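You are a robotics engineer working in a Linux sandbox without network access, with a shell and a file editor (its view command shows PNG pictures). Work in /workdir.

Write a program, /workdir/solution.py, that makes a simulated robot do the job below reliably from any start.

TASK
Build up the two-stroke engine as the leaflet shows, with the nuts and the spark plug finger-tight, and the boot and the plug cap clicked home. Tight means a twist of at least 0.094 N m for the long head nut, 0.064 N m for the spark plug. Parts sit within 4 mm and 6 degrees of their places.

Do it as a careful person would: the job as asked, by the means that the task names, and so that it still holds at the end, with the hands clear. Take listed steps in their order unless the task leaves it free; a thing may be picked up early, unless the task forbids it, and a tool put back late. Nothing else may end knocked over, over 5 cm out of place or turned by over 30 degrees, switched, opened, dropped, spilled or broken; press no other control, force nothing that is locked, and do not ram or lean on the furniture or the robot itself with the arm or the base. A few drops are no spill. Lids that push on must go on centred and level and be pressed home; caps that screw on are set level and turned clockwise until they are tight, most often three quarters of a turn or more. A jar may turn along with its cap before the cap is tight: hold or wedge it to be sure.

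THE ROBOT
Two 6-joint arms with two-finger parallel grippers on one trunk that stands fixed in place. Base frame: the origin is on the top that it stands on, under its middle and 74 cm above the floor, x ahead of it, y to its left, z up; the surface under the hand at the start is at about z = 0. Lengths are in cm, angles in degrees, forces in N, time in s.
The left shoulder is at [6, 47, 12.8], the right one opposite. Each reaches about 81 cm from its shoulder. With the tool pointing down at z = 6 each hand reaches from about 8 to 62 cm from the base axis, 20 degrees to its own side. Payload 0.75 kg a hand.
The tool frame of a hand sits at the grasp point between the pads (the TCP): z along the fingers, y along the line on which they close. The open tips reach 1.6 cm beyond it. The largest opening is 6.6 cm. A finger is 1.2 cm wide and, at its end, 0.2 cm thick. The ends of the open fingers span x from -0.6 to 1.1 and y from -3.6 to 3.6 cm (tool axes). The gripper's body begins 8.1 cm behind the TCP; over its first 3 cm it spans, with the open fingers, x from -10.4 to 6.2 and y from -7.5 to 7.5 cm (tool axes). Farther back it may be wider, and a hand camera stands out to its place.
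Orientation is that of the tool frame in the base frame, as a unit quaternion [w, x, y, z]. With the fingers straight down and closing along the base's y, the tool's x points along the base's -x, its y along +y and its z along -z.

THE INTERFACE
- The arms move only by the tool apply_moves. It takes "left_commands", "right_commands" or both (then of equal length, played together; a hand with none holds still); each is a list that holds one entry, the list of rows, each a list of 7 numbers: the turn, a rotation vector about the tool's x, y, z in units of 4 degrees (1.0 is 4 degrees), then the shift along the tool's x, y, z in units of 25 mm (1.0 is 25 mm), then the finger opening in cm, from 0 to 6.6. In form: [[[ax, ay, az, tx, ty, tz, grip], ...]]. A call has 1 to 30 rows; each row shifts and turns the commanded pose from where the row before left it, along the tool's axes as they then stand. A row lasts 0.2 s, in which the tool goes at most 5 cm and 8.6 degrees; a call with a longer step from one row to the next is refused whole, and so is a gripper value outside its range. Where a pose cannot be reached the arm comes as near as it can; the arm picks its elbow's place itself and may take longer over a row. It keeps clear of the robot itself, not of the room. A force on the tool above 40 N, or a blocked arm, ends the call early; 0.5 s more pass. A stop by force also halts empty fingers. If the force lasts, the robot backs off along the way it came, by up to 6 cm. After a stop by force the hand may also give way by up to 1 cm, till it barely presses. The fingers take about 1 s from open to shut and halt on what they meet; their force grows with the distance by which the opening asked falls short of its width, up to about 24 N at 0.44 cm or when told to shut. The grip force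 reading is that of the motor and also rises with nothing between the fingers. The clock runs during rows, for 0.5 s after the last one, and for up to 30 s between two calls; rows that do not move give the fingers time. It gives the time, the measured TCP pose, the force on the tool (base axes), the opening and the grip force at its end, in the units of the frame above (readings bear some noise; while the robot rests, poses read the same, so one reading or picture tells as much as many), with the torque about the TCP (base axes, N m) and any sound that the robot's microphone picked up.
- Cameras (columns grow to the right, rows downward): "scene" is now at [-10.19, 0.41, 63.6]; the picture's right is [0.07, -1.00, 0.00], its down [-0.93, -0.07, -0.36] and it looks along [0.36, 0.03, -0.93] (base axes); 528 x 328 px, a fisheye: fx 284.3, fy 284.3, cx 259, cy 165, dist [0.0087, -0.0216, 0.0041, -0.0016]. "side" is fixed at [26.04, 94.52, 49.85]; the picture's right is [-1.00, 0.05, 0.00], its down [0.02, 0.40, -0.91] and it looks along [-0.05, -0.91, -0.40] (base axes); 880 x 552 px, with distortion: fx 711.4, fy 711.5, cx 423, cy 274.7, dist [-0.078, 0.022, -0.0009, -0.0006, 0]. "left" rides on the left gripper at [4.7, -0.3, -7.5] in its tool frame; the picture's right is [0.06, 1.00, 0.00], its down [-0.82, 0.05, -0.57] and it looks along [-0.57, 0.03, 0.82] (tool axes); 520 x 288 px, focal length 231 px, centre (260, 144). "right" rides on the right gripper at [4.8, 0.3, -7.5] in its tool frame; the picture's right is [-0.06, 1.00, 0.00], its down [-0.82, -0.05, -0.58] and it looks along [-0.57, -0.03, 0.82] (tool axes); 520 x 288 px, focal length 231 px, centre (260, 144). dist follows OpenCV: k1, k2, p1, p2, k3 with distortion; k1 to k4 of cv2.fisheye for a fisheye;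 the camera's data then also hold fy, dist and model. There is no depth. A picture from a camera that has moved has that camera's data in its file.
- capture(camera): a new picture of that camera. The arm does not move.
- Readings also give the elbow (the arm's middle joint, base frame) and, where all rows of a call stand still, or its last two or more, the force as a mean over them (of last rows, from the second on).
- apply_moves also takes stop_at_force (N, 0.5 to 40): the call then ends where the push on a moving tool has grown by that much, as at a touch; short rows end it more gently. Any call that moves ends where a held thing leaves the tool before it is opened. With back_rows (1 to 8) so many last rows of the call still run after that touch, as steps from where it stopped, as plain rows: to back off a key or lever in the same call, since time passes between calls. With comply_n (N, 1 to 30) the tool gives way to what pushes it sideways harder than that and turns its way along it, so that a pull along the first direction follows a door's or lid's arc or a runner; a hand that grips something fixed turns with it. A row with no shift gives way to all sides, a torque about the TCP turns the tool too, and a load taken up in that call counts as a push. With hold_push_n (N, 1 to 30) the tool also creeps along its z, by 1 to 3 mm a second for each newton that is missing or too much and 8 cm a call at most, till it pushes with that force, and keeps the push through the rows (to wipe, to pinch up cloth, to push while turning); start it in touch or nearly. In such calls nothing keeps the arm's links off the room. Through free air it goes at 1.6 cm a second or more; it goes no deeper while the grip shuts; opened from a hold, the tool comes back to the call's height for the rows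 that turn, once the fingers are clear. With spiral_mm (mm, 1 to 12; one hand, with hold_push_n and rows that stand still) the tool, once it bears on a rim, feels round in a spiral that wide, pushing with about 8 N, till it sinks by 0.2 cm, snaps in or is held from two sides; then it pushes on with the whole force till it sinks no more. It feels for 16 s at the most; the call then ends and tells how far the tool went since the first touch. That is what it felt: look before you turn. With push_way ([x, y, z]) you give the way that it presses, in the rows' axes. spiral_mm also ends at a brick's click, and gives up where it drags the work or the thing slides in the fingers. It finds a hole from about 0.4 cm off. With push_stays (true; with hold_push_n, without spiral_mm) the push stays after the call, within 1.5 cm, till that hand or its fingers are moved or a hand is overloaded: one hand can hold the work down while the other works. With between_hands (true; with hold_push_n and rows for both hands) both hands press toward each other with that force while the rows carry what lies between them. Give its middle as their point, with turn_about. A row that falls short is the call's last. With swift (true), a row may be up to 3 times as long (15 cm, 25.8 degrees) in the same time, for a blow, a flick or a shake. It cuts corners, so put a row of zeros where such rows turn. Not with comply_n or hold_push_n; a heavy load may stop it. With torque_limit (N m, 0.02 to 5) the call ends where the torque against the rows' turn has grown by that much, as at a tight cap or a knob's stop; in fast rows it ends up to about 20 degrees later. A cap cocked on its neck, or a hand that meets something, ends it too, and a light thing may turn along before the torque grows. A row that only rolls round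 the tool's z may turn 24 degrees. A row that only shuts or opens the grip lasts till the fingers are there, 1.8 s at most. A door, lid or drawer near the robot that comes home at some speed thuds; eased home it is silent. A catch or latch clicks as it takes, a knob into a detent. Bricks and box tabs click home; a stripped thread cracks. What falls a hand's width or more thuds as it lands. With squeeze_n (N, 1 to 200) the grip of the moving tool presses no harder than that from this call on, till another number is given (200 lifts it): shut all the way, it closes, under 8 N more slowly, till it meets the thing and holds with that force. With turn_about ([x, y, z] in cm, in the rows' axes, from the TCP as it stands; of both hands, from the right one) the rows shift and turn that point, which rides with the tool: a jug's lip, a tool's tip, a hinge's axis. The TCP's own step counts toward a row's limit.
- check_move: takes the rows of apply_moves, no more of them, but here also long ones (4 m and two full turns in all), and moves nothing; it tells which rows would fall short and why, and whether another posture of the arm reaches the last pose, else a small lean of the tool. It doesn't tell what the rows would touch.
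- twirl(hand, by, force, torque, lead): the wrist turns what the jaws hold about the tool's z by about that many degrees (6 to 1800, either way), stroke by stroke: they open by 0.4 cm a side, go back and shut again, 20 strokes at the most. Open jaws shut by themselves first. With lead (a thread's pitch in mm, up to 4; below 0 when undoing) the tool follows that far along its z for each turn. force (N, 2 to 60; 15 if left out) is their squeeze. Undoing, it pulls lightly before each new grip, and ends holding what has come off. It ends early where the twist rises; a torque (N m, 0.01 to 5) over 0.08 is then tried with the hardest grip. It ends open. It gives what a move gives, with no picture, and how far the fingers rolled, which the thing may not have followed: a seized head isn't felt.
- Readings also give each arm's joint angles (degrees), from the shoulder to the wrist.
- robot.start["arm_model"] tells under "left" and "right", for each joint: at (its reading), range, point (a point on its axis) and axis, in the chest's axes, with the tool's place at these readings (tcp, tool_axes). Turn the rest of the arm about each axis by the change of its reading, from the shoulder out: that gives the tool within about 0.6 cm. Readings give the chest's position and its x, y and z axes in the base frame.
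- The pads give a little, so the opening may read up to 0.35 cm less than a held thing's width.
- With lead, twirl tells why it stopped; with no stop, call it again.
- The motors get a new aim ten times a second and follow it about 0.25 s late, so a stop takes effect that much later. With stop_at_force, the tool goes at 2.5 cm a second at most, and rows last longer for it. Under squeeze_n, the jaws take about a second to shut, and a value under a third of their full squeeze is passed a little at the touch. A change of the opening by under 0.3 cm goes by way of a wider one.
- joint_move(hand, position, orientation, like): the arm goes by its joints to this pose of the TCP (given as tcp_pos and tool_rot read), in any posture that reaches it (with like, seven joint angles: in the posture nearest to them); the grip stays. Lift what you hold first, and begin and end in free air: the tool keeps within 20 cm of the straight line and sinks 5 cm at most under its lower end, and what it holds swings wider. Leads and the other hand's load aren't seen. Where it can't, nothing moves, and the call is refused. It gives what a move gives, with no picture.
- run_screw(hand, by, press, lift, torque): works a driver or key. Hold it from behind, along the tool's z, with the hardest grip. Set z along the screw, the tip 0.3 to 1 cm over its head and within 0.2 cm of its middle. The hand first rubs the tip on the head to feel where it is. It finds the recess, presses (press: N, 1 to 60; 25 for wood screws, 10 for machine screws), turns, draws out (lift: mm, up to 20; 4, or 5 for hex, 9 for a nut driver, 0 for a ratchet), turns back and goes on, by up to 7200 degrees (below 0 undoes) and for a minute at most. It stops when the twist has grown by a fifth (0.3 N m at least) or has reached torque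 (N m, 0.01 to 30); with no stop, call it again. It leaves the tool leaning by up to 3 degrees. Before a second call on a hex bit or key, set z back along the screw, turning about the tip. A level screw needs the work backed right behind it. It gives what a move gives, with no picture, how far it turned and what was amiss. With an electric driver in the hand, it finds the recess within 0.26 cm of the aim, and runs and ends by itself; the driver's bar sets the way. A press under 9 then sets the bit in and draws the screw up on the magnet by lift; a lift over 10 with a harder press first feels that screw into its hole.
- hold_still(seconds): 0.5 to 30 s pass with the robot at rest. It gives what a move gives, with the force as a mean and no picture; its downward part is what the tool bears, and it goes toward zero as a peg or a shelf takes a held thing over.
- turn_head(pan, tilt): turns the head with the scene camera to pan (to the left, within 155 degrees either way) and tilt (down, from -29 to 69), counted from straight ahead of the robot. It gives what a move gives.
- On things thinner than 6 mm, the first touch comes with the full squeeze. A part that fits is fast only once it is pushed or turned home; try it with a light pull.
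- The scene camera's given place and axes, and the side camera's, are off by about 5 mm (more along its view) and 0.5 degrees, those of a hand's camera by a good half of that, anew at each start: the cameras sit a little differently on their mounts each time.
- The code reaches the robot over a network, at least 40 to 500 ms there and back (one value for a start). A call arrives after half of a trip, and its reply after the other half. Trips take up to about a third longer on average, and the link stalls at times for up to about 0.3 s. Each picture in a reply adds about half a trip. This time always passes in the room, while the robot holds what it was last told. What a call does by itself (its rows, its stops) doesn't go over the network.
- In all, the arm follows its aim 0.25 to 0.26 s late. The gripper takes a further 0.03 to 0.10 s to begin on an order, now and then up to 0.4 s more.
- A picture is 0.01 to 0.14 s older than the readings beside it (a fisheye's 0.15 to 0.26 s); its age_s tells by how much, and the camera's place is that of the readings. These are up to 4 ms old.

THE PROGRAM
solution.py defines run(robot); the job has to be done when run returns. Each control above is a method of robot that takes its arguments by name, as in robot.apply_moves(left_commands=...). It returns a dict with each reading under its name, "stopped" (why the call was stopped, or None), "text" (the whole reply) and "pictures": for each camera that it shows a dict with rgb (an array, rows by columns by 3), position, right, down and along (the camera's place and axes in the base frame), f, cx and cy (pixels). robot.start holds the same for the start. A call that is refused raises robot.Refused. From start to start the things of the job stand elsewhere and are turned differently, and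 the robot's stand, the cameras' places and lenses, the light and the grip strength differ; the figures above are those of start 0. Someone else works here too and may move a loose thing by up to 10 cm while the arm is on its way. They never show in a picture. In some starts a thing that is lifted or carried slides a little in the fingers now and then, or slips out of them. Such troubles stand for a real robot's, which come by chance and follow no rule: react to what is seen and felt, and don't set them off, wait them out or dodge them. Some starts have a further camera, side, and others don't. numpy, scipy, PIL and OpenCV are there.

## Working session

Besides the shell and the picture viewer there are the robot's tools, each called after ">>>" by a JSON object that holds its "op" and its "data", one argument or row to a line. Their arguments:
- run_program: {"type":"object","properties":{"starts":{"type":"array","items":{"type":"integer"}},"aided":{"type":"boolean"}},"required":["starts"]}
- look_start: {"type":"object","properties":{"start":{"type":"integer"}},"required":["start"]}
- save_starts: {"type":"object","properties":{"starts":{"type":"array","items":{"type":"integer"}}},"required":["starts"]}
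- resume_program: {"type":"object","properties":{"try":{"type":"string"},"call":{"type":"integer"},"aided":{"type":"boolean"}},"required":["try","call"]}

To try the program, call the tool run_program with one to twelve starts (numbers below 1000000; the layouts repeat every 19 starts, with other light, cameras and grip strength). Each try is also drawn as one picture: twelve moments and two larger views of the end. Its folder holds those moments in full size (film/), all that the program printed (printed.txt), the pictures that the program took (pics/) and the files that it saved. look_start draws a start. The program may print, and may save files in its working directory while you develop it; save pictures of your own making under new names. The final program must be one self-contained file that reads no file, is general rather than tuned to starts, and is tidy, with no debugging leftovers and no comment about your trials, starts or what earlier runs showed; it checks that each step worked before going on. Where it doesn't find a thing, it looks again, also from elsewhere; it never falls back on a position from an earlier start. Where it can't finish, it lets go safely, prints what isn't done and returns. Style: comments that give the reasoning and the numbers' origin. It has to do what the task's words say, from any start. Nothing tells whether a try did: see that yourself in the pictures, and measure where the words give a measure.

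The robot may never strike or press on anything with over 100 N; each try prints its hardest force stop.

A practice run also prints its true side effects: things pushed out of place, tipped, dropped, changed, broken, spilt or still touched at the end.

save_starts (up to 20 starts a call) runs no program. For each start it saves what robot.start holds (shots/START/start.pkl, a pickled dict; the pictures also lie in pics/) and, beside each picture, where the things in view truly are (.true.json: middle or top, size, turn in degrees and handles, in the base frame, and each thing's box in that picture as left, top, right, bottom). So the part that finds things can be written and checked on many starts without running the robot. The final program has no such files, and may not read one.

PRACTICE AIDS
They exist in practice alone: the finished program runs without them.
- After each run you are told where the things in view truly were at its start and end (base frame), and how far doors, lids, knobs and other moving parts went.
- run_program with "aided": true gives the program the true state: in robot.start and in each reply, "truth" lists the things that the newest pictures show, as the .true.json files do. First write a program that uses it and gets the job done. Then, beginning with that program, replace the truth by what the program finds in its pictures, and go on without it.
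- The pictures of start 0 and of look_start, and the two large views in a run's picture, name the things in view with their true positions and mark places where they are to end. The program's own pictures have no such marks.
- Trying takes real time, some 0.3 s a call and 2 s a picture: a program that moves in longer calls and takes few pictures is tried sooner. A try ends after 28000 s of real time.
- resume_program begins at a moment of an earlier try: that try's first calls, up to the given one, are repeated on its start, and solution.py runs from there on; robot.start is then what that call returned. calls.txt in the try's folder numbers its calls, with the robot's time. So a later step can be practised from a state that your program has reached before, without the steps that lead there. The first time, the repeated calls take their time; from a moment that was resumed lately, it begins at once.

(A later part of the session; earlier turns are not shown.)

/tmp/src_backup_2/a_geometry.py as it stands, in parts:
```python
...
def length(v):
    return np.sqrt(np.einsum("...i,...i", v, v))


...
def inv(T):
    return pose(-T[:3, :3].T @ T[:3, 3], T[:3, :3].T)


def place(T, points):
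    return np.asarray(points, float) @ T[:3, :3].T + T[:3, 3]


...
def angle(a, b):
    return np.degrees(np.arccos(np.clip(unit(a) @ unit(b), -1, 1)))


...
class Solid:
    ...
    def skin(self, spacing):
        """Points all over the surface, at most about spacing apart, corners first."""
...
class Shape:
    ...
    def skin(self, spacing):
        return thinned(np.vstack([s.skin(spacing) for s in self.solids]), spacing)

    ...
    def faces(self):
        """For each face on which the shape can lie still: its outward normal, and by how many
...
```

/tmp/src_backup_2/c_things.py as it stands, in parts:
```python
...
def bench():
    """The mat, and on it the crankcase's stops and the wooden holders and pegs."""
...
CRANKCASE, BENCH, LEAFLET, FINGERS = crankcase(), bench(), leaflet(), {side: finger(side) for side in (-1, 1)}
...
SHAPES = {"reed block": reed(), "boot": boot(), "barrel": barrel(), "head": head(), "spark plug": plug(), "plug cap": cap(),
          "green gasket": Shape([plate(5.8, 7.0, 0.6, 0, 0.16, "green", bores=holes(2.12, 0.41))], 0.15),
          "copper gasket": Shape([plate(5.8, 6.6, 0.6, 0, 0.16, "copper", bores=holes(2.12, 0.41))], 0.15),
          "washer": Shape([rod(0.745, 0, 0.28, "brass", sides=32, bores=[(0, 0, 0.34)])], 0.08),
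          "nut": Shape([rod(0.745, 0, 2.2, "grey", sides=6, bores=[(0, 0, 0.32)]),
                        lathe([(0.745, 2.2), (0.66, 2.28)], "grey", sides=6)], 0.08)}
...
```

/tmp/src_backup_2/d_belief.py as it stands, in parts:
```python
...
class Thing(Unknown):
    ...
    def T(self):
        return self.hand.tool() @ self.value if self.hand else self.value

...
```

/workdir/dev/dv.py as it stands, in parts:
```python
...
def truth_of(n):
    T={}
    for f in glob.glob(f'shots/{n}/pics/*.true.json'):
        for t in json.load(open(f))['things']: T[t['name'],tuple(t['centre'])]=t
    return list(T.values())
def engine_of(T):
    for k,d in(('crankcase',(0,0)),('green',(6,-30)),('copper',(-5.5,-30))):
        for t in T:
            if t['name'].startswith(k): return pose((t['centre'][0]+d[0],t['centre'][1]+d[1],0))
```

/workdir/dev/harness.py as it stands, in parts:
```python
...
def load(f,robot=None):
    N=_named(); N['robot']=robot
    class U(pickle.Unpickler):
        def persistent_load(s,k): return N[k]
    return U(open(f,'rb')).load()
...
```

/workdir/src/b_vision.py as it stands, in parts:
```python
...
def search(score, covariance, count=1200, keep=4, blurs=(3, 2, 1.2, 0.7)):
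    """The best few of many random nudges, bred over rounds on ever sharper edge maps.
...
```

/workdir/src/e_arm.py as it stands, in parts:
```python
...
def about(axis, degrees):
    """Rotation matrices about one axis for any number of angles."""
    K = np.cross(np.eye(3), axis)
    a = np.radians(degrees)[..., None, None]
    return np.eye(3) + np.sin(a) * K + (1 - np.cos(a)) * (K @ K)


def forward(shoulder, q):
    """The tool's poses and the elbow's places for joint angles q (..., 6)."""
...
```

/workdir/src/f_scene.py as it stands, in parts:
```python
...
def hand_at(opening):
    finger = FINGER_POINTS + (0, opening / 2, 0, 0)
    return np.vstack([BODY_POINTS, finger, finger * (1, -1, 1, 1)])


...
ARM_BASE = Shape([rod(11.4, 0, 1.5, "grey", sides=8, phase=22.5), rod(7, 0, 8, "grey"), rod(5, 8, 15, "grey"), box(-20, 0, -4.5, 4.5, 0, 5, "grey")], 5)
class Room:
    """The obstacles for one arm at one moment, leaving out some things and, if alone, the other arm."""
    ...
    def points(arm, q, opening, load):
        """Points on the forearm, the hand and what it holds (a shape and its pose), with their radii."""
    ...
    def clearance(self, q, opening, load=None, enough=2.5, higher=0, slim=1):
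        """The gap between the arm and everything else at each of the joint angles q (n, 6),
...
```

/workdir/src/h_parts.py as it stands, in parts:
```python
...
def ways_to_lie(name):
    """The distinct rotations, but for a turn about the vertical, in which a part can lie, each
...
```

View /workdir/runs/016_start59/film.png

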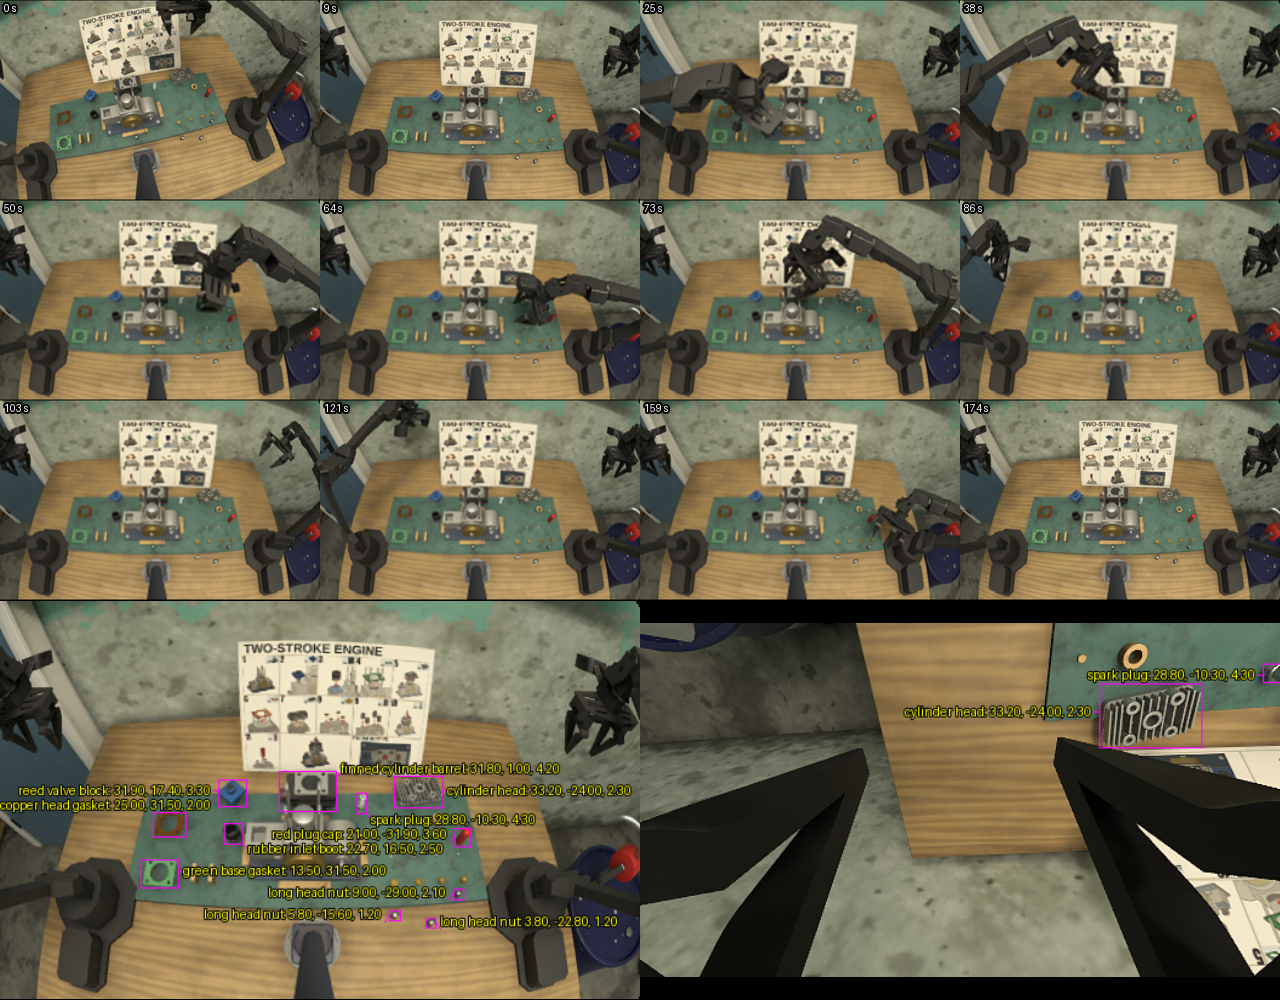

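```bash
cd /workdir; sed -n '/^46[3-6] /p' runs/016_start61/replies.txt | cut -c1-400; echo; sed -n '/^52[5-9] /p;/^61[1-5] /p' runs/016_start64/replies.txt | cut -c1-400; cat > dev/x7.py <<'E'
exec(open('dev/show.py').read().split("if __name__")[0])
sc,arm,a,k,v=load('runs/016_start59/dbg/pre51.pkl')
L=[t for t in sc.things if t.name=='leaflet'][0]
print(L.T, np.sqrt(np.diag(L.covariance)), sc.bench.T[:3,3])
arm=sc.arms[1]; print(arm.q, arm.errors.value)
q=np.array([[5.8,20.2,69.7,37.2,82.1,83]])
r=Room(sc,arm,alone=True); print(r.clearance(q,6.6,enough=6))
P,R=r.points(arm,q,6.6,None); loc=place(inv(L.T),P[0]); d=cKDTree(LEAFLET.skin(.3)).query(loc)[0]-R
for i in np.argsort(d)[:8]: print(i,loc[i],d[i], hand_at(6.6)[i] if i<len(hand_at(6.6)) else 'forearm')
print([t for t in truth_of(2) if 'leaf' in t['name'] or 'card' in t['name']])
print({t['name']:t.get('size') for t in truth_of(2)})
E
python dev/x7.py; sed -n '/^50 /p' runs/016_start59/replies.txt | cut -c1-400
```

```text
463 apply_moves t=1231.7 right_tcp_pos: [31.71, 2.68, 24.47] | right_tool_rot: [-0.298, 0.449, 0.826, 0.164] | right_wrist_force: [5.9, 7.7, 3.3] | right_ft_torque: [-0.18, 0.02, 0.01] | right_grip_width: 1.2 | right_grasp_force: 33.0 | right_joint angles: [50.0, 32.7, 0.0, 47.8, 37.7, 86.5, 109.2] | right_elbow: [19.51, -30.56, 34.83] | right joints allow a turn about the tool's z of: [60.0, -280
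465 apply_moves t=1235.2 right_tcp_pos: [32.13, 2.59, 23.15] | right_tool_rot: [-0.303, 0.462, 0.817, 0.167] | right_wrist_force: [4.5, 4.9, 2.6] | right_ft_torque: [0.07, 0.1, -0.08] | right_grip_width: 1.2 | right_grasp_force: 33.0 | right_joint angles: [49.5, 31.8, 0.0, 52.2, 38.5, 83.2, 108.2] | right_elbow: [19.3, -31.06, 34.98] | right joints allow a turn about the tool's z of: [60.0, -280.0
466 hold_still t=1237.1 stops so far: 1, the hardest at 40 N

525 apply_moves t=1429.7 right_tcp_pos: [25.74, 4.17, 24.48] | right_tool_rot: [-0.137, 0.846, 0.358, 0.371] | right_wrist_force: [-0.5, -5.6, -3.4] | right_ft_torque: [0.08, 0.03, 0.13] | right_grip_width: 1.23 | right_grasp_force: 33.5 | right_joint angles: [77.5, 12.6, 0.0, 82.3, -32.8, 48.9, -134.6] | right_elbow: [8.85, -34.91, 40.72] | right joints allow a turn about the tool's z of: [310.0,
526 apply_moves t=1431.4 right_tcp_pos: [25.8, 4.27, 24.56] | right_tool_rot: [-0.138, 0.846, 0.356, 0.371] | right_wrist_force: [-2.3, -9.1, -4.6] | right_ft_torque: [0.11, -0.04, 0.09] | right_grip_width: 1.23 | right_grasp_force: 33.0 | right_joint angles: [77.4, 12.8, 0.0, 82.0, -32.9, 48.9, -134.5] | right_elbow: [8.52, -34.95, 40.62] | right joints allow a turn about the tool's z of: [310.0,
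527 apply_moves t=1433.1 right_tcp_pos: [25.72, 4.39, 24.67] | right_tool_rot: [-0.141, 0.846, 0.356, 0.371] | right_wrist_force: [-0.3, -1.1, -1.4] | right_ft_torque: [-0.06, 0.02, -0.18] | right_grip_width: 1.23 | right_grasp_force: 33.0 | right_joint angles: [77.4, 12.8, 0.0, 81.8, -32.6, 48.8, -134.6] | right_elbow: [8.52, -34.95, 40.62] | right joints allow a turn about the tool's z of: [310.
528 apply_moves t=1434.9 right_tcp_pos: [25.87, 4.31, 23.9] | right_tool_rot: [-0.134, 0.852, 0.353, 0.363] | right_wrist_force: [-0.5, -4.5, -3.6] | right_ft_torque: [0.17, 0.02, -0.05] | right_grip_width: 1.23 | right_grasp_force: 32.3 | right_joint angles: [77.2, 13.4, 0.0, 81.8, -32.1, 49.4, -134.4] | right_elbow: [8.9, -34.66, 40.3] | right joints allow a turn about the tool's z of: [310.0, -
529 hold_still t=1436.8 stops so far: 1, the hardest at 40 N
611 apply_moves t=1691.2 right_tcp_pos: [29.61, 1.52, 23.58] | right_tool_rot: [-0.558, 0.31, 0.744, 0.195] | right_wrist_force: [-1.8, -1.9, -1.5] | right_ft_torque: [0.17, 0.0, -0.1] | right_grip_width: 0.96 | right_grasp_force: 32.5 | right_joint angles: [43.5, 35.7, 0.0, 62.2, 72.1, 92.1, 84.3] | right_elbow: [22.19, -31.56, 33.74] | right joints allow a turn about the tool's z of: [90.0, -260
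612 apply_moves t=1692.9 right_tcp_pos: [29.59, 1.46, 23.63] | right_tool_rot: [-0.56, 0.309, 0.744, 0.194] | right_wrist_force: [-2.0, -2.5, -1.4] | right_ft_torque: [0.01, -0.18, -0.07] | right_grip_width: 0.96 | right_grasp_force: 32.7 | right_joint angles: [43.5, 35.7, 0.0, 62.2, 72.1, 92.2, 84.4] | right_elbow: [22.19, -31.56, 33.74] | right joints allow a turn about the tool's z of: [90.0, -
613 apply_moves t=1694.6 right_tcp_pos: [29.48, 1.45, 22.99] | right_tool_rot: [-0.561, 0.301, 0.745, 0.197] | right_wrist_force: [-2.5, -2.4, 0.1] | right_ft_torque: [-0.01, -0.19, -0.02] | right_grip_width: 0.96 | right_grasp_force: 32.8 | right_joint angles: [43.4, 36.0, 0.0, 63.2, 72.5, 92.1, 82.3] | right_elbow: [22.33, -31.45, 33.7] | right joints allow a turn about the tool's z of: [90.0, -
614 apply_moves t=1697.5 right_tcp_pos: [29.25, 1.24, 22.76] | right_tool_rot: [-0.443, 0.517, 0.616, 0.396] | right_wrist_force: [0.2, 3.9, -2.7] | right_ft_torque: [0.03, 0.16, 1.24] | right_grip_width: 2.42 | right_grasp_force: 32.9 | right_joint angles: [48.5, 11.6, 0.0, 102.8, 88.9, 46.9, 70.6] | right_elbow: [14.08, -38.24, 40.88] | right joints allow a turn about the tool's z of: [100.0, -2
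615 hold_still t=1699.3 stops so far: 2, the hardest at 40 N
[[ 1.    0.03  0.   38.96]
 [-0.03  1.   -0.   -4.73]
 [-0.    0.    1.    0.18]
 [ 0.    0.    0.    1.  ]] [0.09 0.11 0.02 0.06 0.09 0.15] [18.99  1.53 -0.02]
[ 48.01 -36.33 148.3   25.9   73.13  75.68] [ 0.27  0.14 -1.02  0.16 -0.8   1.36]
[2.53]
596 [ 11.49 -23.57  22.11] 2.5252731112713596 [ 0.87 -3.28  1.6   0.1 ]
597 [ 11.33 -23.59  22.08] 2.5994017327170127 [ 0.87 -3.45  1.6   0.1 ]
614 [ 11.46 -23.64  22.24] 2.630284397289886 [ 0.9  -3.3   1.45  0.1 ]
612 [ 11.43 -23.71  22.37] 2.7316596257449013 [ 0.93 -3.31  1.31  0.1 ]
613 [ 11.46 -23.82  22.28] 2.8048200058172834 [ 0.78 -3.31  1.31  0.1 ]
616 [ 11.61 -24.01  21.78] 2.8387236787508128 [ 0.31 -3.28  1.6   0.1 ]
619 [ 11.57 -24.02  21.94] 2.888506577226895 [ 0.4  -3.3   1.46  0.1 ]
664 [ 11.45 -24.03  21.75] 2.894076569477371 [ 0.31 -3.45  1.6   0.1 ]
[]
{'green base gasket': [7.0, 5.8, 0.2], 'finned cylinder barrel': [12.0, 5.8, 6.6], 'copper head gasket': [6.6, 5.8, 0.2], 'cylinder head': [10.4, 5.8, 2.8], 'thick head washer': [1.5, 1.5, 0.3], 'reed valve block': [4.6, 4.4, 4.8], 'long head nut': [1.3, 1.5, 2.3], 'spark plug': [1.9, 1.9, 6.7], 'red plug cap': [1.9, 1.9, 5.3], 'rubber inlet boot': [3.3, 3.1, 3.2]}
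50 apply_moves t=158.4 right_tcp_pos: [9.03, -31.15, 11.17] | right_tool_rot: [-0.207, 0.305, 0.928, 0.062] | right_wrist_force: [0.1, -2.4, 1.4] | right_ft_torque: [0.03, 0.08, 0.1] | right_grip_width: 6.59 | right_grasp_force: 0.0 | right_joint angles: [48.0, -36.3, 0.0, 148.3, 25.9, 73.1, 75.7] | right_elbow: [-2.57, -56.7, 40.64] | right joints allow a turn about the tool's z of: [100.0, -250.
```

```bash
cd /workdir; ls runs/016_start59; tail -4 runs/016_start59/calls.txt | cut -c1-600; tail -12 runs/016_start59/log.txt | cut -c1-200; for n in 58 72; do grep -B3 -A2 "robot's body" runs/016_start$n/replies.txt | cut -c1-700 | head -8; done
```

```text
calls.txt
dbg
film
film.png
log.txt
pics
printed.txt
replies.txt
solution.py
51 158.7 s capture
52 168.0 s apply_moves
53 169.1 s joint_move
54 173.4 s apply_moves
[46 121s] seed plug cap [ 20.89 -31.89 3.62] tilt 0 5 fill 0.50 score 0.58 False
[46 121s] seed boot [ 55.94 -24.77 1.6 ] tilt 112 2 fill 1.00 score 0.26 False
[46 121s] seed boot [22.23 16.6 2.51] tilt 1 5 fill 0.93 score 0.63 False
[46 121s] seed spark plug [ 57.1 -24.4 0.69] tilt 84 2 fill 1.00 score 0.20 False
[46 121s] seed spark plug [58.18 15.09 0.16] tilt 95 3 fill 0.77 score 0.12 False
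[46 121s] seed nut [57.96 17.11 -0.22] tilt 95 3 fill 1.00 score 0.07 False
[46 121s] seed nut [ 3.61 -22.82 1.15] tilt 0 4 fill 1.00 score 0.31 False
[46 121s] seed nut [ 28.48 -10.28 2.16] tilt 0 5 fill 0.96 score 0.15 False
[46 121s] seed nut [9.7 1.3 2.04] tilt 1 5 fill 0.87 score 0.31 False
[46 121s] seed nut [32.59 19.73 1.16] tilt 89 5 fill 0.64 score 0.15 False
[46 121s] seed nut [ 8.83 -28.95 2.19] tilt 7 5 fill 0.57 score 0.27 False
[52 168s]  stopped in row 30 (right hand): the force on the tool passed its limit at 58 N (the readings are from after the stop); the commanded pose is now the measured one
45 apply_moves t=110.2 right_tcp_pos: [23.68, -47.05, 30.95] | right_tool_rot: [0.001, -0.02, 1.0, -0.009] | right_wrist_force: [0.6, -0.5, 0.6] | right_ft_torque: [0.05, 0.13, -0.02] | right_grip_width: 6.61 | right_grasp_force: 0.0 | right_joint angles: [1.0, -31.9, 0.0, 103.5, -1.0, 108.4, -1.7] | right_elbow: [-5.0, -47.22, 41.51] | right joints allow a turn about the tool's z of: [170.0, -170.0]
46 apply_moves t=112.7 left_tcp_pos: [17.72, 50.43, 24.12] | left_tool_rot: [-0.126, 0.474, 0.871, 0.036] | left_wrist_force: [0.9, -1.5, 1.0] | left_ft_torque: [0.08, 0.08, 0.0] | left_grip_width: 6.58 | left_grasp_force: 0.0 | left_joint angles: [0.8, -39.2, 0.0, 122.3, -10.9, 107.6, -58.7] | left_elbow: [-8.25, 47.3, 39.95] | left joints allow a turn about the tool's z of: [110.0, -230.0]
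48 apply_moves t=132.7 left_tcp_pos: [23.4, 46.46, 30.74] | left_tool_rot: [-0.011, 0.008, 0.999, -0.032] | left_wrist_force: [-2.8, -0.9, -4.3] | left_ft_torque: [0.01, -0.11, 0.06] | left_grip_width: 6.58 | left_grasp_force: 0.1 | left_joint angles: [-2.4, -31.6, 0.0, 103.8, 3.8, 109.3, -2.2] | left_elbow: [-4.64, 46.54, 41.45] | left joints allow a turn about the tool's z of: [170.0, -170.0]
49 apply_moves t=135.5 right_tcp_pos: [17.96, -39.46, 10.12] | right_tool_rot: [-0.229, 0.372, 0.894, 0.102] | right_wrist_force: [0.7, -1.3, 3.4] | right_ft_torque: [-0.01, 0.06, 0.15] | right_grip_width: 6.61 | right_grasp_force: 0.0 | right_joint angles: [1.5, -25.3, 0.0, 145.0, 21.5, 81.2, 39.4] | right_elbow: [-1.41, -47.36, 42.57] | right hand out of reach, approached as far as the arm can: row 10 (row 10: the arm would meet the robot's body; short by 0.5 cm and 1.0 degrees) | right joints allow a turn about the tool's z of: [130.0, 0.0]
50 joint_move t=136.3 right_tcp_pos: [17.97, -39.46, 10.11] | right_tool_rot: [-0.229, 0.375, 0.893, 0.101] | right_wrist_force: [-3.0, -2.8, 0.9] | right_ft_torque: [0.06, -0.01, 0.08] | right_grip_width: 6.61 | right_grasp_force: 0.0 | right_joint angles: [1.5, -25.2, 0.0, 145.0, 21.5, 81.2, 39.7] | right_elbow: [-1.41, -47.36, 42.57]
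51 apply_moves t=139.6 right_tcp_pos: [23.73, -47.03, 30.81] | right_tool_rot: [0.005, -0.02, 1.0, -0.01] | right_wrist_force: [0.7, -1.5, 0.6] | right_ft_torque: [-0.04, 0.0, 0.06] | right_grip_width: 6.61 | right_grasp_force: 0.0 | right_joint angles: [1.2, -32.1, 0.0, 103.9, -1.2, 107.8, -1.5] | right_elbow: [-5.05, -47.33, 41.38] | right joints allow a turn about the tool's z of: [170.0, -170.0]
56 apply_moves t=161.9 right_tcp_pos: [23.81, -46.99, 31.28] | right_tool_rot: [0.015, -0.012, 1.0, 0.009] | right_wrist_force: [-0.5, 0.9, 0.5] | right_ft_torque: [-0.05, 0.12, -0.09] | right_grip_width: 6.61 | right_grasp_force: 0.1 | right_joint angles: [-1.1, -32.5, 0.0, 103.1, 1.1, 107.7, -2.2] | right_elbow: [-4.91, -47.21, 41.14] | right joints allow a turn about the tool's z of: [170.0, -170.0]
57 apply_moves t=165.0 left_tcp_pos: [19.19, 40.07, 10.98] | left_tool_rot: [-0.27, -0.281, 0.917, -0.083] | left_wrist_force: [-0.4, 1.7, -0.6] | left_ft_torque: [-0.03, 0.01, -0.1] | left_grip_width: 6.6 | left_grasp_force: 0.2 | left_joint angles: [2.2, -17.9, 0.0, 138.8, 18.8, 86.8, 30.5] | left_elbow: [2.71, 46.89, 43.17] | left joints allow a turn about the tool's z of: [200.0, -140.0]
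59 apply_moves t=169.1 left_tcp_pos: [16.9, 36.14, 10.98] | left_tool_rot: [-0.13, -0.227, 0.965, -0.025] | left_wrist_force: [-0.1, 1.6, -0.7] | left_ft_torque: [-0.09, -0.04, -0.06] | left_grip_width: 6.6 | left_grasp_force: 0.0 | left_joint angles: [29.0, -29.8, 0.0, 142.4, 12.5, 76.9, 51.7] | left_elbow: [-2.71, 51.47, 41.84] | left joints allow a turn about the tool's z of: [220.0, -120.0]
61 apply_moves t=181.4 left_tcp_pos: [16.64, 37.25, 9.92] | left_tool_rot: [-0.046, -0.167, 0.985, 0.009] | left_wrist_force: [5.2, -1.6, 2.2] | left_ft_torque: [-0.02, 0.12, -0.13] | left_grip_width: 6.6 | left_grasp_force: 0.0 | left_joint angles: [38.0, -34.2, 0.0, 146.0, 3.4, 72.6, 56.0] | left_elbow: [-3.34, 54.43, 41.01] | left hand out of reach, approached as far as the arm can: row 5 (row 5: the arm would meet the robot's body; short by 0.4 cm and 5.0 degrees) | left joints allow a turn about the tool's z of: [10.0, -110.0]
62 hold_still t=183.2 
63 apply_moves t=184.4 left_tcp_pos: [16.61, 37.27, 9.89] | left_tool_rot: [-0.047, -0.167, 0.985, 0.01] | left_wrist_force: [4.6, -2.1, 1.8] | left_mean force: [5.92, -1.59, 1.45] | left_ft_torque: [-0.05, 0.14, -0.09] | left_grip_width: 6.6 | left_grasp_force: 0.1 | left_joint angles: [38.0, -34.3, 0.0, 146.1, 3.4, 72.6, 56.0] | left_elbow: [-3.34, 54.43, 41.01] | left joints allow a turn about the tool's z of: [10.0, -110.0]
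64 joint_move t=186.2 left_tcp_pos: [16.59, 37.28, 9.87] | left_tool_rot: [-0.047, -0.167, 0.985, 0.01] | left_wrist_force: [-2.6, 2.2, -0.9] | left_ft_torque: [-0.08, -0.02, 0.04] | left_grip_width: 6.6 | left_grasp_force: 0.0 | left_joint angles: [38.1, -34.2, 0.0, 146.1, 3.4, 72.6, 56.1] | left_elbow: [-3.34, 54.43, 41.01]
65 apply_moves t=187.5 left_tcp_pos: [16.6, 37.28, 9.87] | left_tool_rot: [-0.047, -0.167, 0.985, 0.01] | left_wrist_force: [-0.6, -2.5, 0.6] | left_ft_torque: [-0.01, 0.11, 0.06] | left_grip_width: 6.6 | left_grasp_force: 0.1 | left_joint angles: [38.1, -34.2, 0.0, 146.1, 3.4, 72.6, 56.1] | left_elbow: [-3.34, 54.43, 41.01] | left hand out of reach, approached as far as the arm can: row 2 (row 2: the arm would meet the robot's body; short by 0.3 cm and 3.0 degrees) | left joints allow a turn about the tool's z of: [230.0, -120.0]
```

```bash
cd /workdir; grep -h -A14 "===== reed" runs/01[456]_start*/log.txt | grep " width " | cut -c1-60; echo; for n in 60 67; do grep -A32 "===== reed" runs/016_start$n/log.txt | cut -c1-170| head -26; done
```

```text
[71 302s] width 4.49 33.1 of 4.48 [ 0.05 -0.02 -0.01 0.12 -0
[90 371s] width 4.47 33.5 of 4.48 [-0. -0.01 -0.01 -0.51 -0.
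[69 208s] width 4.52 19.6 of 4.48 [-0.04 0. -0.02 0.13 -0.44
[67 229s] width 4.3 32.1 of 4.34 [-0.07 0.02 0.04 0.15 0.12 
[65 192s] width 4.28 28.7 of 4.34 [ 0. -0.03 -0.11 0.28 -0.2
[65 180s] width 4.29 32.9 of 4.34 [-0.03 0.02 -0.06 -0.04 -0
[57 164s] width 4.3 31.6 of 4.34 [ 0.01 0.03 0.03 -0.34 -0.4
[73 223s] width 4.3 33.0 of 4.34 [ 0.08 0. -0. -0.21 -0.11 0
[68 177s] width 4.28 32.7 of 4.34 [-0.03 -0.03 -0.09 -0.55 0
[64 189s] width 4.29 32.5 of 4.34 [ 0.08 -0.01 -0.01 -0.23 -
[71 213s] width 4.31 32.9 of 4.34 [ 0.01 0.05 -0.08 -0.18 -0
[71 223s] width 4.31 33.3 of 4.34 [ 0.02 -0.01 -0.04 -0.51 0
[67 200s] width 4.3 25.1 of 4.34 [-0.08 0.02 -0.01 0.13 -0.3
[80 255s] width 4.51 21.1 of 4.34 [ 0.06 -0.03 0.14 0.03 -0.
[90 268s] width 4.49 33.3 of 4.48 [ 0.01 -0.01 0.03 0.03 -0.
[111 331s] width 4.53 33.2 of 4.48 [-0.04 0.04 -0.1 0.34 -0.
[68 183s] width 4.31 29.2 of 4.34 [ 0.02 -0.02 -0.11 -0.5 -0

[60 149s] ===== reed block (0, 0) real 330 ('MB', 238, 238)
[60 149s] plan reed block left [0.85] lean 25 final True [6.6 5.64] 
[63 169s] make_out reed block 0.85 [21.07 17.72 2.32] [([20.6, 17.6, 2.4], 160.0, 0)]
[65 172s] make_out reed block 0.84 [21.06 17.72 2.31] [([20.6, 17.6, 2.4], 160.0, 0)]
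[68 177s] width 4.28 32.7 of 4.34 [-0.03 -0.03 -0.09 -0.55 0.29 -0.09]
[70 180s] in hand 0.81 [21.1 17.76 7.23] 2.3 [([20.7, 17.7, 7.3], 160.0, 0)] w 4.28
[70 180s] plan reed block left [1.21] lean 25 final True [0. 5.58] 
[73 191s] in hand 0.79 [34.87 5.13 12.59] 0.5 [([34.4, 4.9, 12.8], 89.0, 2)] w 4.28
[75 194s] in hand 0.79 [35.05 4.84 11.61] 0.2 [([34.6, 4.6, 11.8], 90.0, 2)] w 4.28
[76 196s] aim 0 [-0.06 0.07 -0.02 0.33 0.18 0.05]
[77 197s] lower 2.0 0 [-0.01 0.09 2.1 0.86 0.44 -0.08]
[78 199s] lower 0.4 0 [ 0.05 0.02 0.45 0.06 0.01 -0.03]
[79 201s] lower 0.2 0 [-0.03 0.03 0.25 0.03 0.1 -0.11]
[83 205s]  jumped reed block 0.83 0.89 [-0.04 -0.12 0.48 0.22 0.08 -0.44]
[83 205s] make_out reed block 0.89 [35. 4.99 8.09] [([34.5, 4.9, 8.7], 90.0, 0)]
[83 205s] seated [ 0.01 -0.04 -0.51] 0.2 [([34.5, 4.9, 8.7], 90.0, 0)]
[83 205s] MISHAP Trouble('it does not sit right') ['build_in', 'check_seated']
[85 209s] plan reed block left [2.41] lean 25 final True [6.6 5.64] 
[87 212s] make_out reed block 0.87 [35.01 4.98 8.06] [([34.5, 4.9, 8.7], 90.0, 0)]
[89 214s] make_out reed block 0.86 [35. 4.98 8.09] [([34.5, 4.9, 8.7], 90.0, 0)]
[92 220s] width 4.78 33.3 of 4.34 [ 0.02 0.06 0.01 -0. 0.08 0.08]
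[92 220s] MISHAP Trouble('the jaws closed to 4.78 cm') ['build_in', 'fetch', 'pick']
[95 226s] plan reed block left [2.37] lean 25 final True [6.6 5.64] 
[97 228s] make_out reed block 0.86 [35. 4.97 8.08] [([34.5, 4.9, 8.7], 90.0, 0)]
[99 231s] make_out reed block 0.87 [35. 4.97 8.09] [([34.5, 4.9, 8.7], 90.0, 0)]
[102 236s] width 4.78 33.1 of 4.34 [ 0.03 0.03 0.07 -0.16 -0.01 0.26]
[62 184s] ===== reed block (0, 0) real 359 ('MB', 241, 241)
[62 184s] plan reed block left [0.92] lean 25 final True [6.6 5.64] 
[66 211s] make_out reed block 0.69 [20.26 16.18 2.65] [([20.3, 16.5, 2.6], -159.0, 49)]
[68 216s] make_out reed block 0.65 [20.24 16.18 2.66] [([20.3, 16.5, 2.6], -159.0, 49)]
[71 223s] width 4.31 33.3 of 4.34 [ 0.02 -0.01 -0.04 -0.51 0.1 -0.19]
[73 226s] in hand 0.68 [20.24 16.21 7.6 ] 49.9 [([20.4, 16.6, 7.6], -160.0, 49)] w 4.29
[73 226s] plan reed block left [1.22] lean 25 final True [0. 5.59] 
[75 235s] in hand 0.77 [29.34 9.52 12.71] 0.5 [([29.4, 9.9, 12.7], -90.0, 2)] w 4.29
[77 238s] in hand 0.78 [29.39 9.55 11.68] 0.2 [([29.5, 9.9, 11.6], -90.0, 2)] w 4.29
[78 242s] aim 0 [-0.05 0.05 0. 0.43 0.1 -0.14]
[79 244s] lower 2.0 0 [ 0.09 -0.06 1.99 0.86 0.47 0.11]
[80 246s] lower 0.29 0 [ 0.15 -0.1 0.33 -0.12 -0.02 0.15]
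[84 253s]  jumped reed block 0.8 0.87 [-0.08 -0.18 0.46 -0.09 -0.18 -0.04]
[84 253s] make_out reed block 0.87 [29.47 9.48 8.09] [([29.6, 9.9, 8.7], -90.0, 0)]
[84 253s] seated [ 0.08 -0.08 -0.49] 0.2 [([29.6, 9.9, 8.7], -90.0, 0)]
[84 253s] MISHAP Trouble('it does not sit right') ['build_in', 'check_seated']
[86 258s] plan reed block left [2.49] lean 30 final True [6.6 5.64] 
[88 261s] make_out reed block 0.79 [29.47 9.46 8.1 ] [([29.6, 9.9, 8.7], -90.0, 0)]
[90 265s] make_out reed block 0.81 [29.48 9.47 8.12] [([29.6, 9.9, 8.7], -90.0, 0)]
[94 274s] width 4.8 33.1 of 4.34 [ 0.08 0.07 -0.06 -0.11 -0.11 0.1 ]
[94 274s] MISHAP Trouble('the jaws closed to 4.8 cm') ['build_in', 'fetch', 'pick']
[97 280s] plan reed block left [2.76] lean 35 final True [6.6 5.64] 
[99 282s]  jumped reed block 0.7 0.81 [ 0.13 0. -0.02 -1.35 1.55 0.24]
[99 282s] make_out reed block 0.81 [29.42 9.42 8.15] [([29.6, 9.9, 8.7], -90.0, 0)]
[101 286s]  jumped reed block 0.82 0.87 [-0.14 -0.03 -0.08 1.56 -1.62 -0.15]
[101 286s] make_out reed block 0.87 [29.5 9.46 8.22] [([29.6, 9.9, 8.7], -90.0, 0)]
```

```bash
cd /workdir; python dev/show.py 016_start60 r83,83,r65,65,r75,75 4 2 160 40 380 190
```

```text
83 {'crankcase': 0.73, 'bench': 0.7, 'barrel': 0.63, 'copper gasket': 0.75, 'reed block': 0.89}
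65 {'bench': 0.85, 'green gasket': 0.92, 'reed block': 0.84}
75 {'reed block': 0.79, 'crankcase': 0.75, 'bench': 0.73, 'barrel': 0.64}
```

View /workdir/dev/v.png

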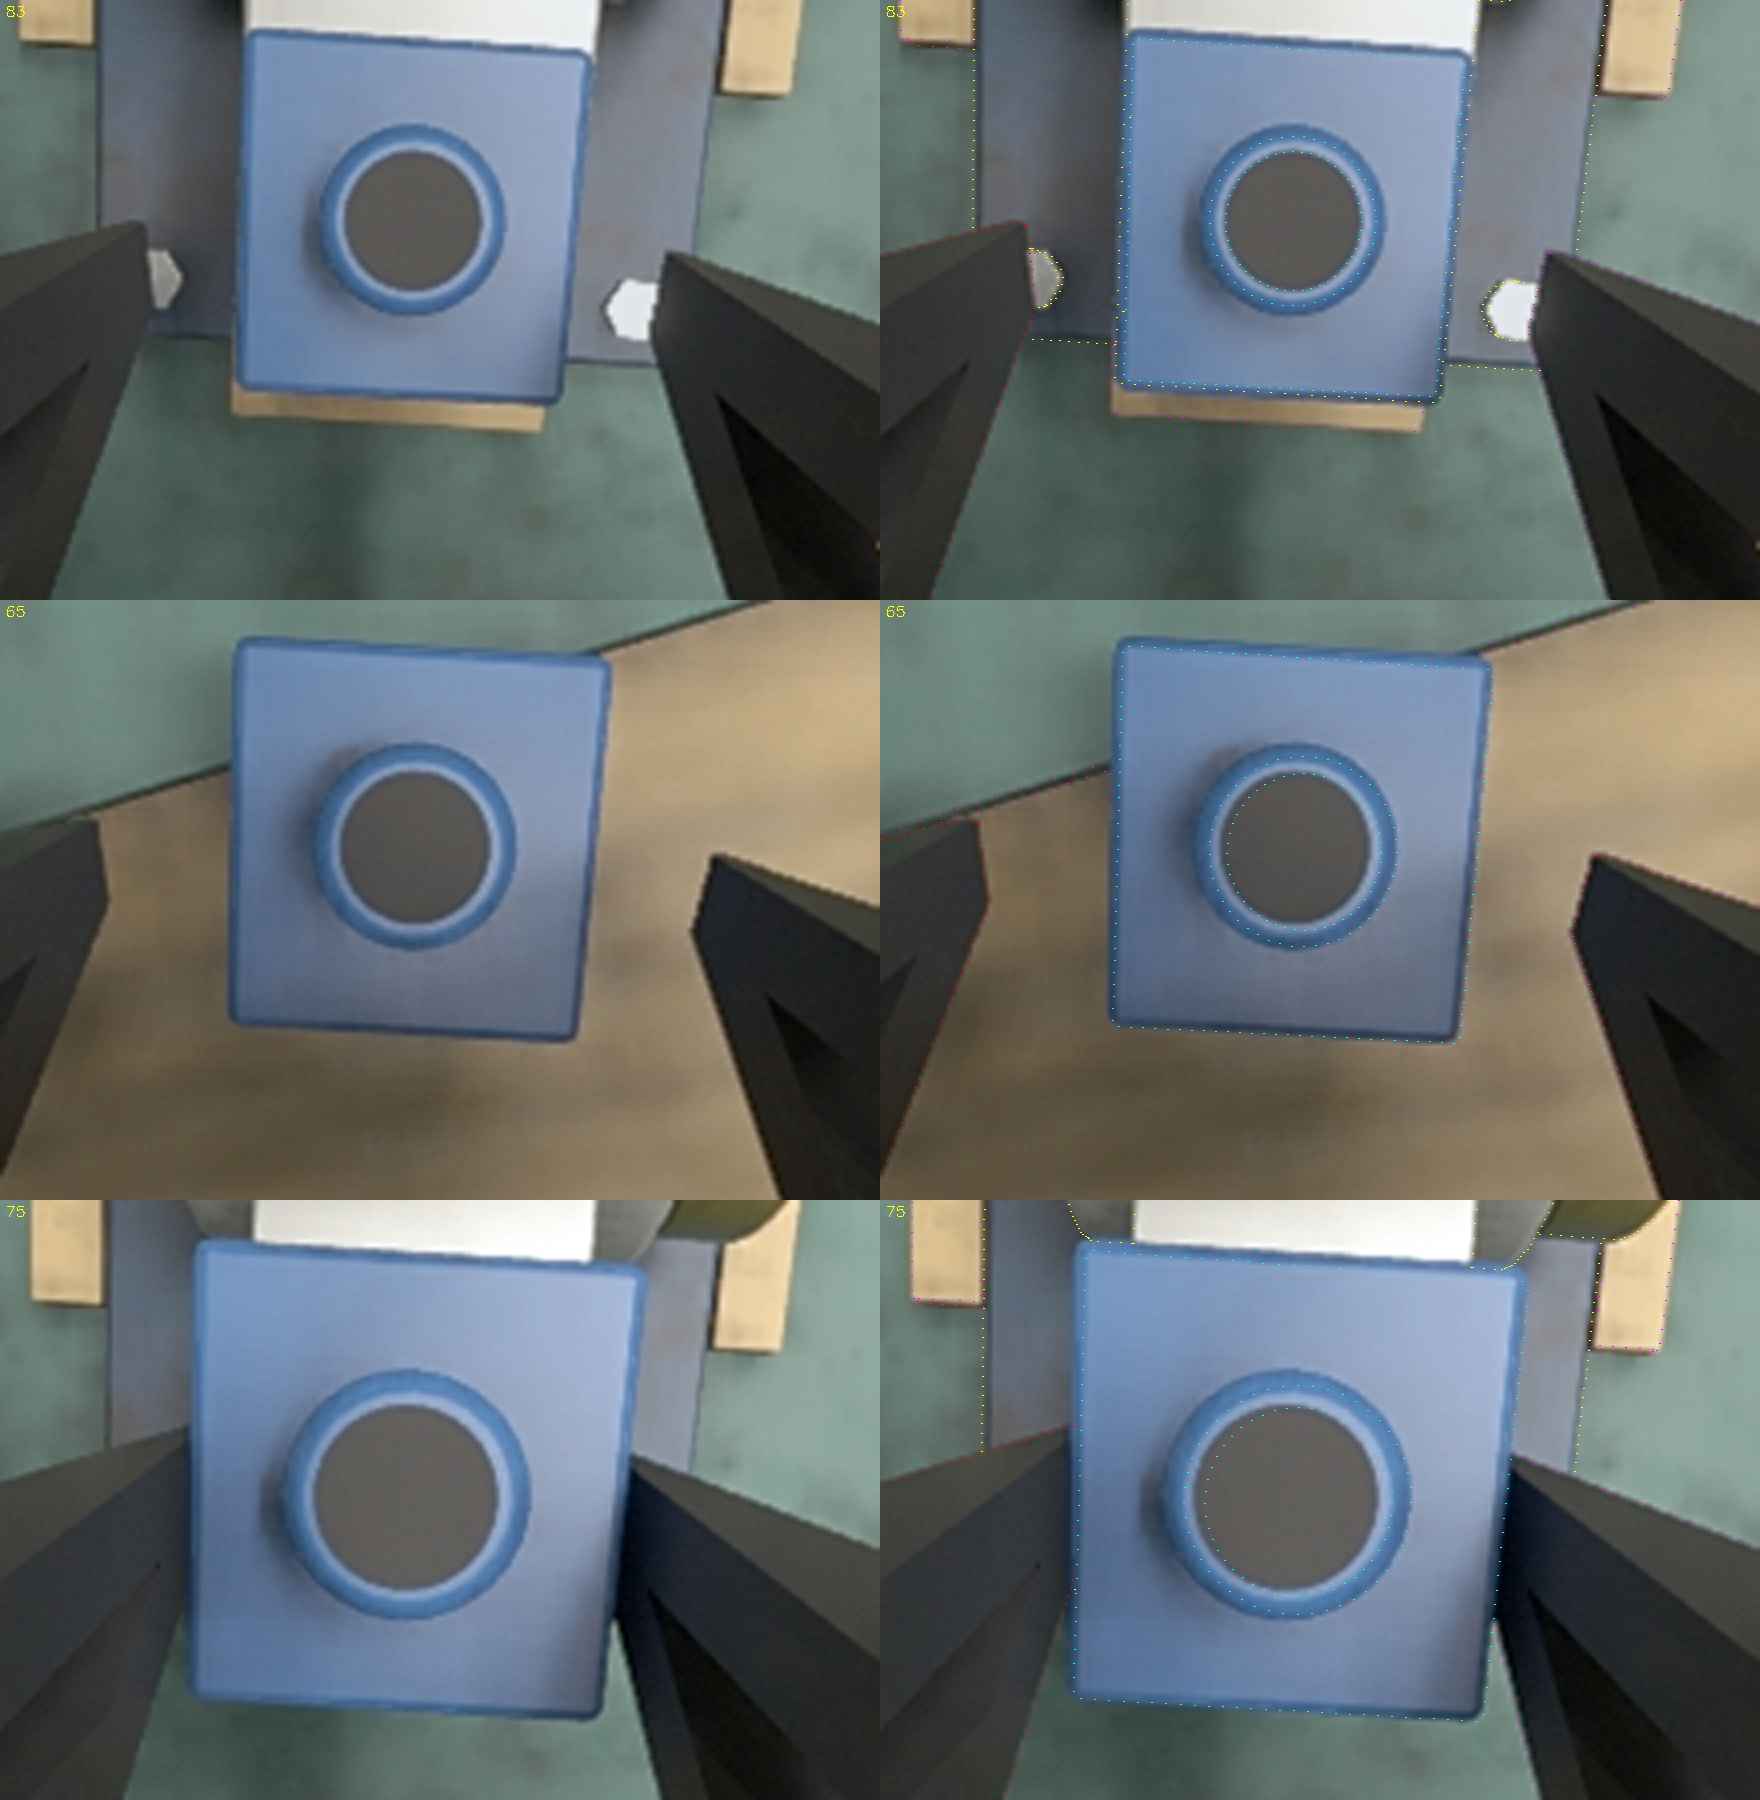

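```bash
cd /workdir; grep -A40 "===== reed" runs/016_start72/log.txt | cut -c1-230 | head -24; cat > dev/x7.py <<'E'
exec(open('dev/dv.py').read())
import re
S=np.array([6,-47,12.8])
def gaps(q):
    T,elbow=forward(S,q); P=hand_at(6.6); p=place(T,P[:,:3])
    # upper arm: straight part along joint 2's direction
    d=(about(Z,q[0])@about(Y,q[1]))[:,2]; t=np.clip((p-S)@d,0,30); up=length(p-S-t[:,None]*d)-P[:,3]
    col=np.hypot(length((p-S)[:,:2]),np.maximum(p[:,2]-12.8,0))-P[:,3]
    base=cKDTree(ARM_BASE.skin(1.0)+S*(1,1,0)).query(p)[0]-P[:,3]
    return up.min(),t[up.argmin()],P[up.argmin(),:3],col.min(),base.min()
for tag,q in (('hit',[1.5,-25.3,145,21.5,81.2,39.4]),('hit',[38,-34.2,146,3.4,72.6,56]),('ok',[48,-36.3,148.3,25.9,73.1,75.7]),('ok',[29,-29.8,142.4,12.5,76.9,51.7]),('ok',[2.2,-17.9,138.8,18.8,86.8,30.5])):
    print(tag,gaps(np.array(q,float)))
rows=[]
for f in glob.glob('runs/01[456]_start*/replies.txt'):
    for l in open(f):
        m=re.search(r'_joint angles: \[(.*?)\]',l)
        if m:
            q=np.delete(np.array(m[1].split(','),float),2)
            if q[2]>120: rows.append((gaps(q)[0],gaps(q)[4],'body' in l,f[5:16],q))
for r in sorted(rows,key=lambda r:r[0])[:45]:
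    if not r[3].endswith('72'): print('%.1f %.1f'%r[:2],*r[2:])
R=[]
for n in range(19):
    T=truth_of(n); E=engine_of(T)[:3,3]
    R+=[(*(np.array(t['centre'][:2])),t['centre'][0]-E[0],t['centre'][1]-E[1]) for t in T]
print(np.min(R,0),np.max(R,0))
for k in SHAPES: print(k,[(round(angle(R[:,2],Z)),round(t,1)) for R,t in ways_to_lie(k)])
print([(n.round(2),round(t,1)) for n,t in SHAPES['spark plug'].faces()][:12])
E
python dev/x7.py
```

```text
[60 169s] ===== reed block (0, 0) real 342 ('MB', 241, 241)
[60 169s] plan reed block left [5.89] lean 60 final True [6.6 5.28] 
[61 181s]  left hand out of reach, approached as far as the arm can: row 5 (row 5: the arm would meet the robot's body; short by 0.4 cm and 5.0 degrees)
[61 181s] MISHAP Trouble('the left arm stopped: out of reach') ['build_in', 'fetch', 'approach', 'go', 'move', 'follow', 'send']
[63 184s] plan reed block left [6.99] lean 60 final True [6.6 5.28] 
[65 188s]  left hand out of reach, approached as far as the arm can: row 2 (row 2: the arm would meet the robot's body; short by 0.3 cm and 3.0 degrees)
[65 188s] MISHAP Trouble('the left arm stopped: out of reach') ['build_in', 'fetch', 'approach', 'go', 'move', 'follow', 'send']
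[67 190s] plan reed block left [8.75] lean 65 final True [6.6 5.28] 
[69 194s]  left hand out of reach, approached as far as the arm can: row 2 (row 2: the arm would meet the robot's body; short by 0.4 cm and 4.0 degrees)
[69 194s] MISHAP Trouble('the left arm stopped: out of reach') ['build_in', 'fetch', 'approach', 'go', 'move', 'follow', 'send']
[71 196s] plan reed block left [9.49] lean 60 final True [6.6 5.28] 
[73 200s]  left hand out of reach, approached as far as the arm can: row 3 (row 3: the arm would meet the robot's body; short by 0.3 cm and 4.0 degrees)
[73 200s] MISHAP Trouble('the left arm stopped: out of reach') ['build_in', 'fetch', 'approach', 'go', 'move', 'follow', 'send']
[75 203s] plan reed block left [8.46] lean 60 final True [6.6 5.28] 
[77 205s]  left hand out of reach, approached as far as the arm can: row 2 (row 2: the arm would meet the robot's body; short by 0.3 cm and 4.0 degrees)
[77 205s] MISHAP Trouble('the left arm stopped: out of reach') ['build_in', 'fetch', 'approach', 'go', 'move', 'follow', 'send']
[79 208s] plan reed block left [9.09] lean 60 final True [6.6 5.28] 
[81 211s]  left hand out of reach, approached as far as the arm can: row 2 (row 2: the arm would meet the robot's body; short by 0.3 cm and 3.0 degrees)
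[81 211s] MISHAP Trouble('the left arm stopped: out of reach') ['build_in', 'fetch', 'approach', 'go', 'move', 'follow', 'send']
[83 214s] plan reed block left [12.86 16.59] lean 65 final True [6.6 5.28] 
[85 220s]  left hand out of reach, approached as far as the arm can: row 2 (row 2: the arm would meet the robot's body; short by 0.3 cm and 4.0 degrees)
[85 220s] MISHAP Trouble('the left arm stopped: out of reach') ['build_in', 'fetch', 'approach', 'go', 'move', 'follow', 'send']
[87 223s] plan reed block left [11.63] lean 65 final True [6.6 5.28] 
[89 226s]  left hand out of reach, approached as far as the arm can: row 2 (row 2: the arm would meet the robot's body; short by 0.4 cm and 6.0 degrees)
hit (np.float64(8.09117787822233), np.float64(0.0), array([ 2.5, -6. , -4.2]), np.float64(8.09117787822233), np.float64(2.8862116666115347))
hit (np.float64(8.054429007733317), np.float64(0.0), array([ 2.5, -6. , -4.2]), np.float64(8.054429007733317), np.float64(2.9465849079911317))
ok (np.float64(8.005295493883683), np.float64(0.0), array([-1.8, -7.6, -7.9]), np.float64(8.005295493883683), np.float64(2.7920010119599565))
ok (np.float64(9.370838458222266), np.float64(0.0), array([ 2.5, -6. , -4.2]), np.float64(9.370838458222266), np.float64(4.011001109738611))
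ok (np.float64(10.138842708935686), np.float64(0.0), array([ 2.5, -6. , -4.2]), np.float64(10.138842708935687), np.float64(4.584525341309583))
8.0 2.8 False 016_start59 [ 48.  -36.3 148.3  25.9  73.1  75.7]
8.1 2.9 True 016_start58 [  1.5 -25.3 145.   21.5  81.2  39.4]
8.1 2.9 False 016_start58 [  1.5 -25.2 145.   21.5  81.2  39.7]
9.1 3.6 False 016_start75 [128.7 -40.  143.5  -9.4  74.6  83.5]
9.1 3.6 False 016_start75 [128.7 -40.  143.5  -9.4  74.6  83.5]
10.0 4.1 False 016_start74 [ 56.4  -0.7 145.1 -36.4  77.4 -26.5]
10.0 3.8 False 016_start74 [ 56.4   0.2 145.1 -36.4  77.  -25.8]
10.0 3.8 False 016_start74 [ 56.4   0.2 145.1 -36.5  76.9 -25.8]
10.2 6.9 False 015_start54 [-16.4 -52.  127.7  -2.8 110.3 -26.1]
10.3 4.8 False 016_start74 [ 58.2  -2.2 143.2 -35.   81.5 -27.7]
10.6 5.4 False 016_start74 [ 56.5  -9.6 141.6 -35.3  87.9 -32.5]
10.6 3.6 False 015_start39 [ 44.5 -16.4 148.1  -0.1  61.   -2.6]
10.7 4.8 False 015_start39 [ 43.6 -26.5 141.8   6.2  78.7  22.2]
11.0 5.1 False 015_start39 [ 44.7 -20.  144.2   0.1  70.7  -4.3]
11.0 3.1 False 015_start39 [ 44.7 -11.5 148.8   0.4  57.2  -4.6]
11.0 3.0 False 015_start39 [ 44.7 -10.6 148.9   0.3  56.9  -4.6]
11.1 3.0 False 015_start39 [ 44.6 -10.7 148.8   0.3  57.1  -4.6]
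11.1 6.2 False 015_start40 [  -5.   -43.2  128.1    6.9  101.8 -127.6]
11.2 5.8 False 015_start39 [ 46.4 -21.8 143.6  -1.8  71.5  -2.2]
[  3.8 -46.2 -28.6 -46.8] [54.7 49.9 20.2 48.4]
reed block [(0, np.float64(4.4)), (50, np.float64(36.5)), (180, np.float64(20.4)), (136, np.float64(18.2)), (138, np.float64(16.6)), (72, np.float64(14.8)), (90, np.float64(3.2)), (90, np.float64(3.1))]
boot [(0, np.float64(48.0)), (180, np.float64(41.8)), (92, np.float64(7.5))]
barrel [(0, np.float64(42.3)), (90, np.float64(47.7)), (90, np.float64(47.7)), (180, np.float64(40.4)), (90, np.float64(20.3)), (90, np.float64(3.2))]
head [(0, np.float64(69.2)), (180, np.float64(59.5))]
spark plug [(0, np.float64(13.4)), (180, np.float64(3.6)), (95, np.float64(3.6))]
plug cap [(0, np.float64(18.9)), (90, np.float64(7.5)), (180, np.float64(5.1))]
green gasket [(0, np.float64(88.4)), (180, np.float64(88.4))]
copper gasket [(0, np.float64(88.4)), (180, np.float64(88.4))]
washer [(0, np.float64(79.3)), (180, np.float64(79.3)), (90, np.float64(5.6))]
nut [(0, np.float64(29.6)), (90, np.float64(30.0)), (180, np.float64(26.5))]
[(array([-0.,  0., -1.]), np.float64(13.4)), (array([ 0., -0.,  1.]), np.float64(3.6)), (array([-0.06, -0.99,  0.09]), np.float64(3.6)), (array([-0.06,  0.99,  0.09]), np.float64(3.6)), (array([ 0.06, -0.99,  0.09]), np.float64(3.6)), (array([0.06, 0.99, 0.09]), np.float64(3.6)), (array([-0.89, -0.44,  0.09]), np.float64(3.6)), (array([-0.89,  0.44,  0.09]), np.float64(3.6)), (array([-0.83, -0.55,  0.09]), np.float64(3.6)), (array([-0.83,  0.55,  0.09]), np.float64(3.6)), (array([ 0.83, -0.55,  0.09]), np.float64(3.6)), (array([0.83, 0.55, 0.09]), np.float64(3.6))]
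```

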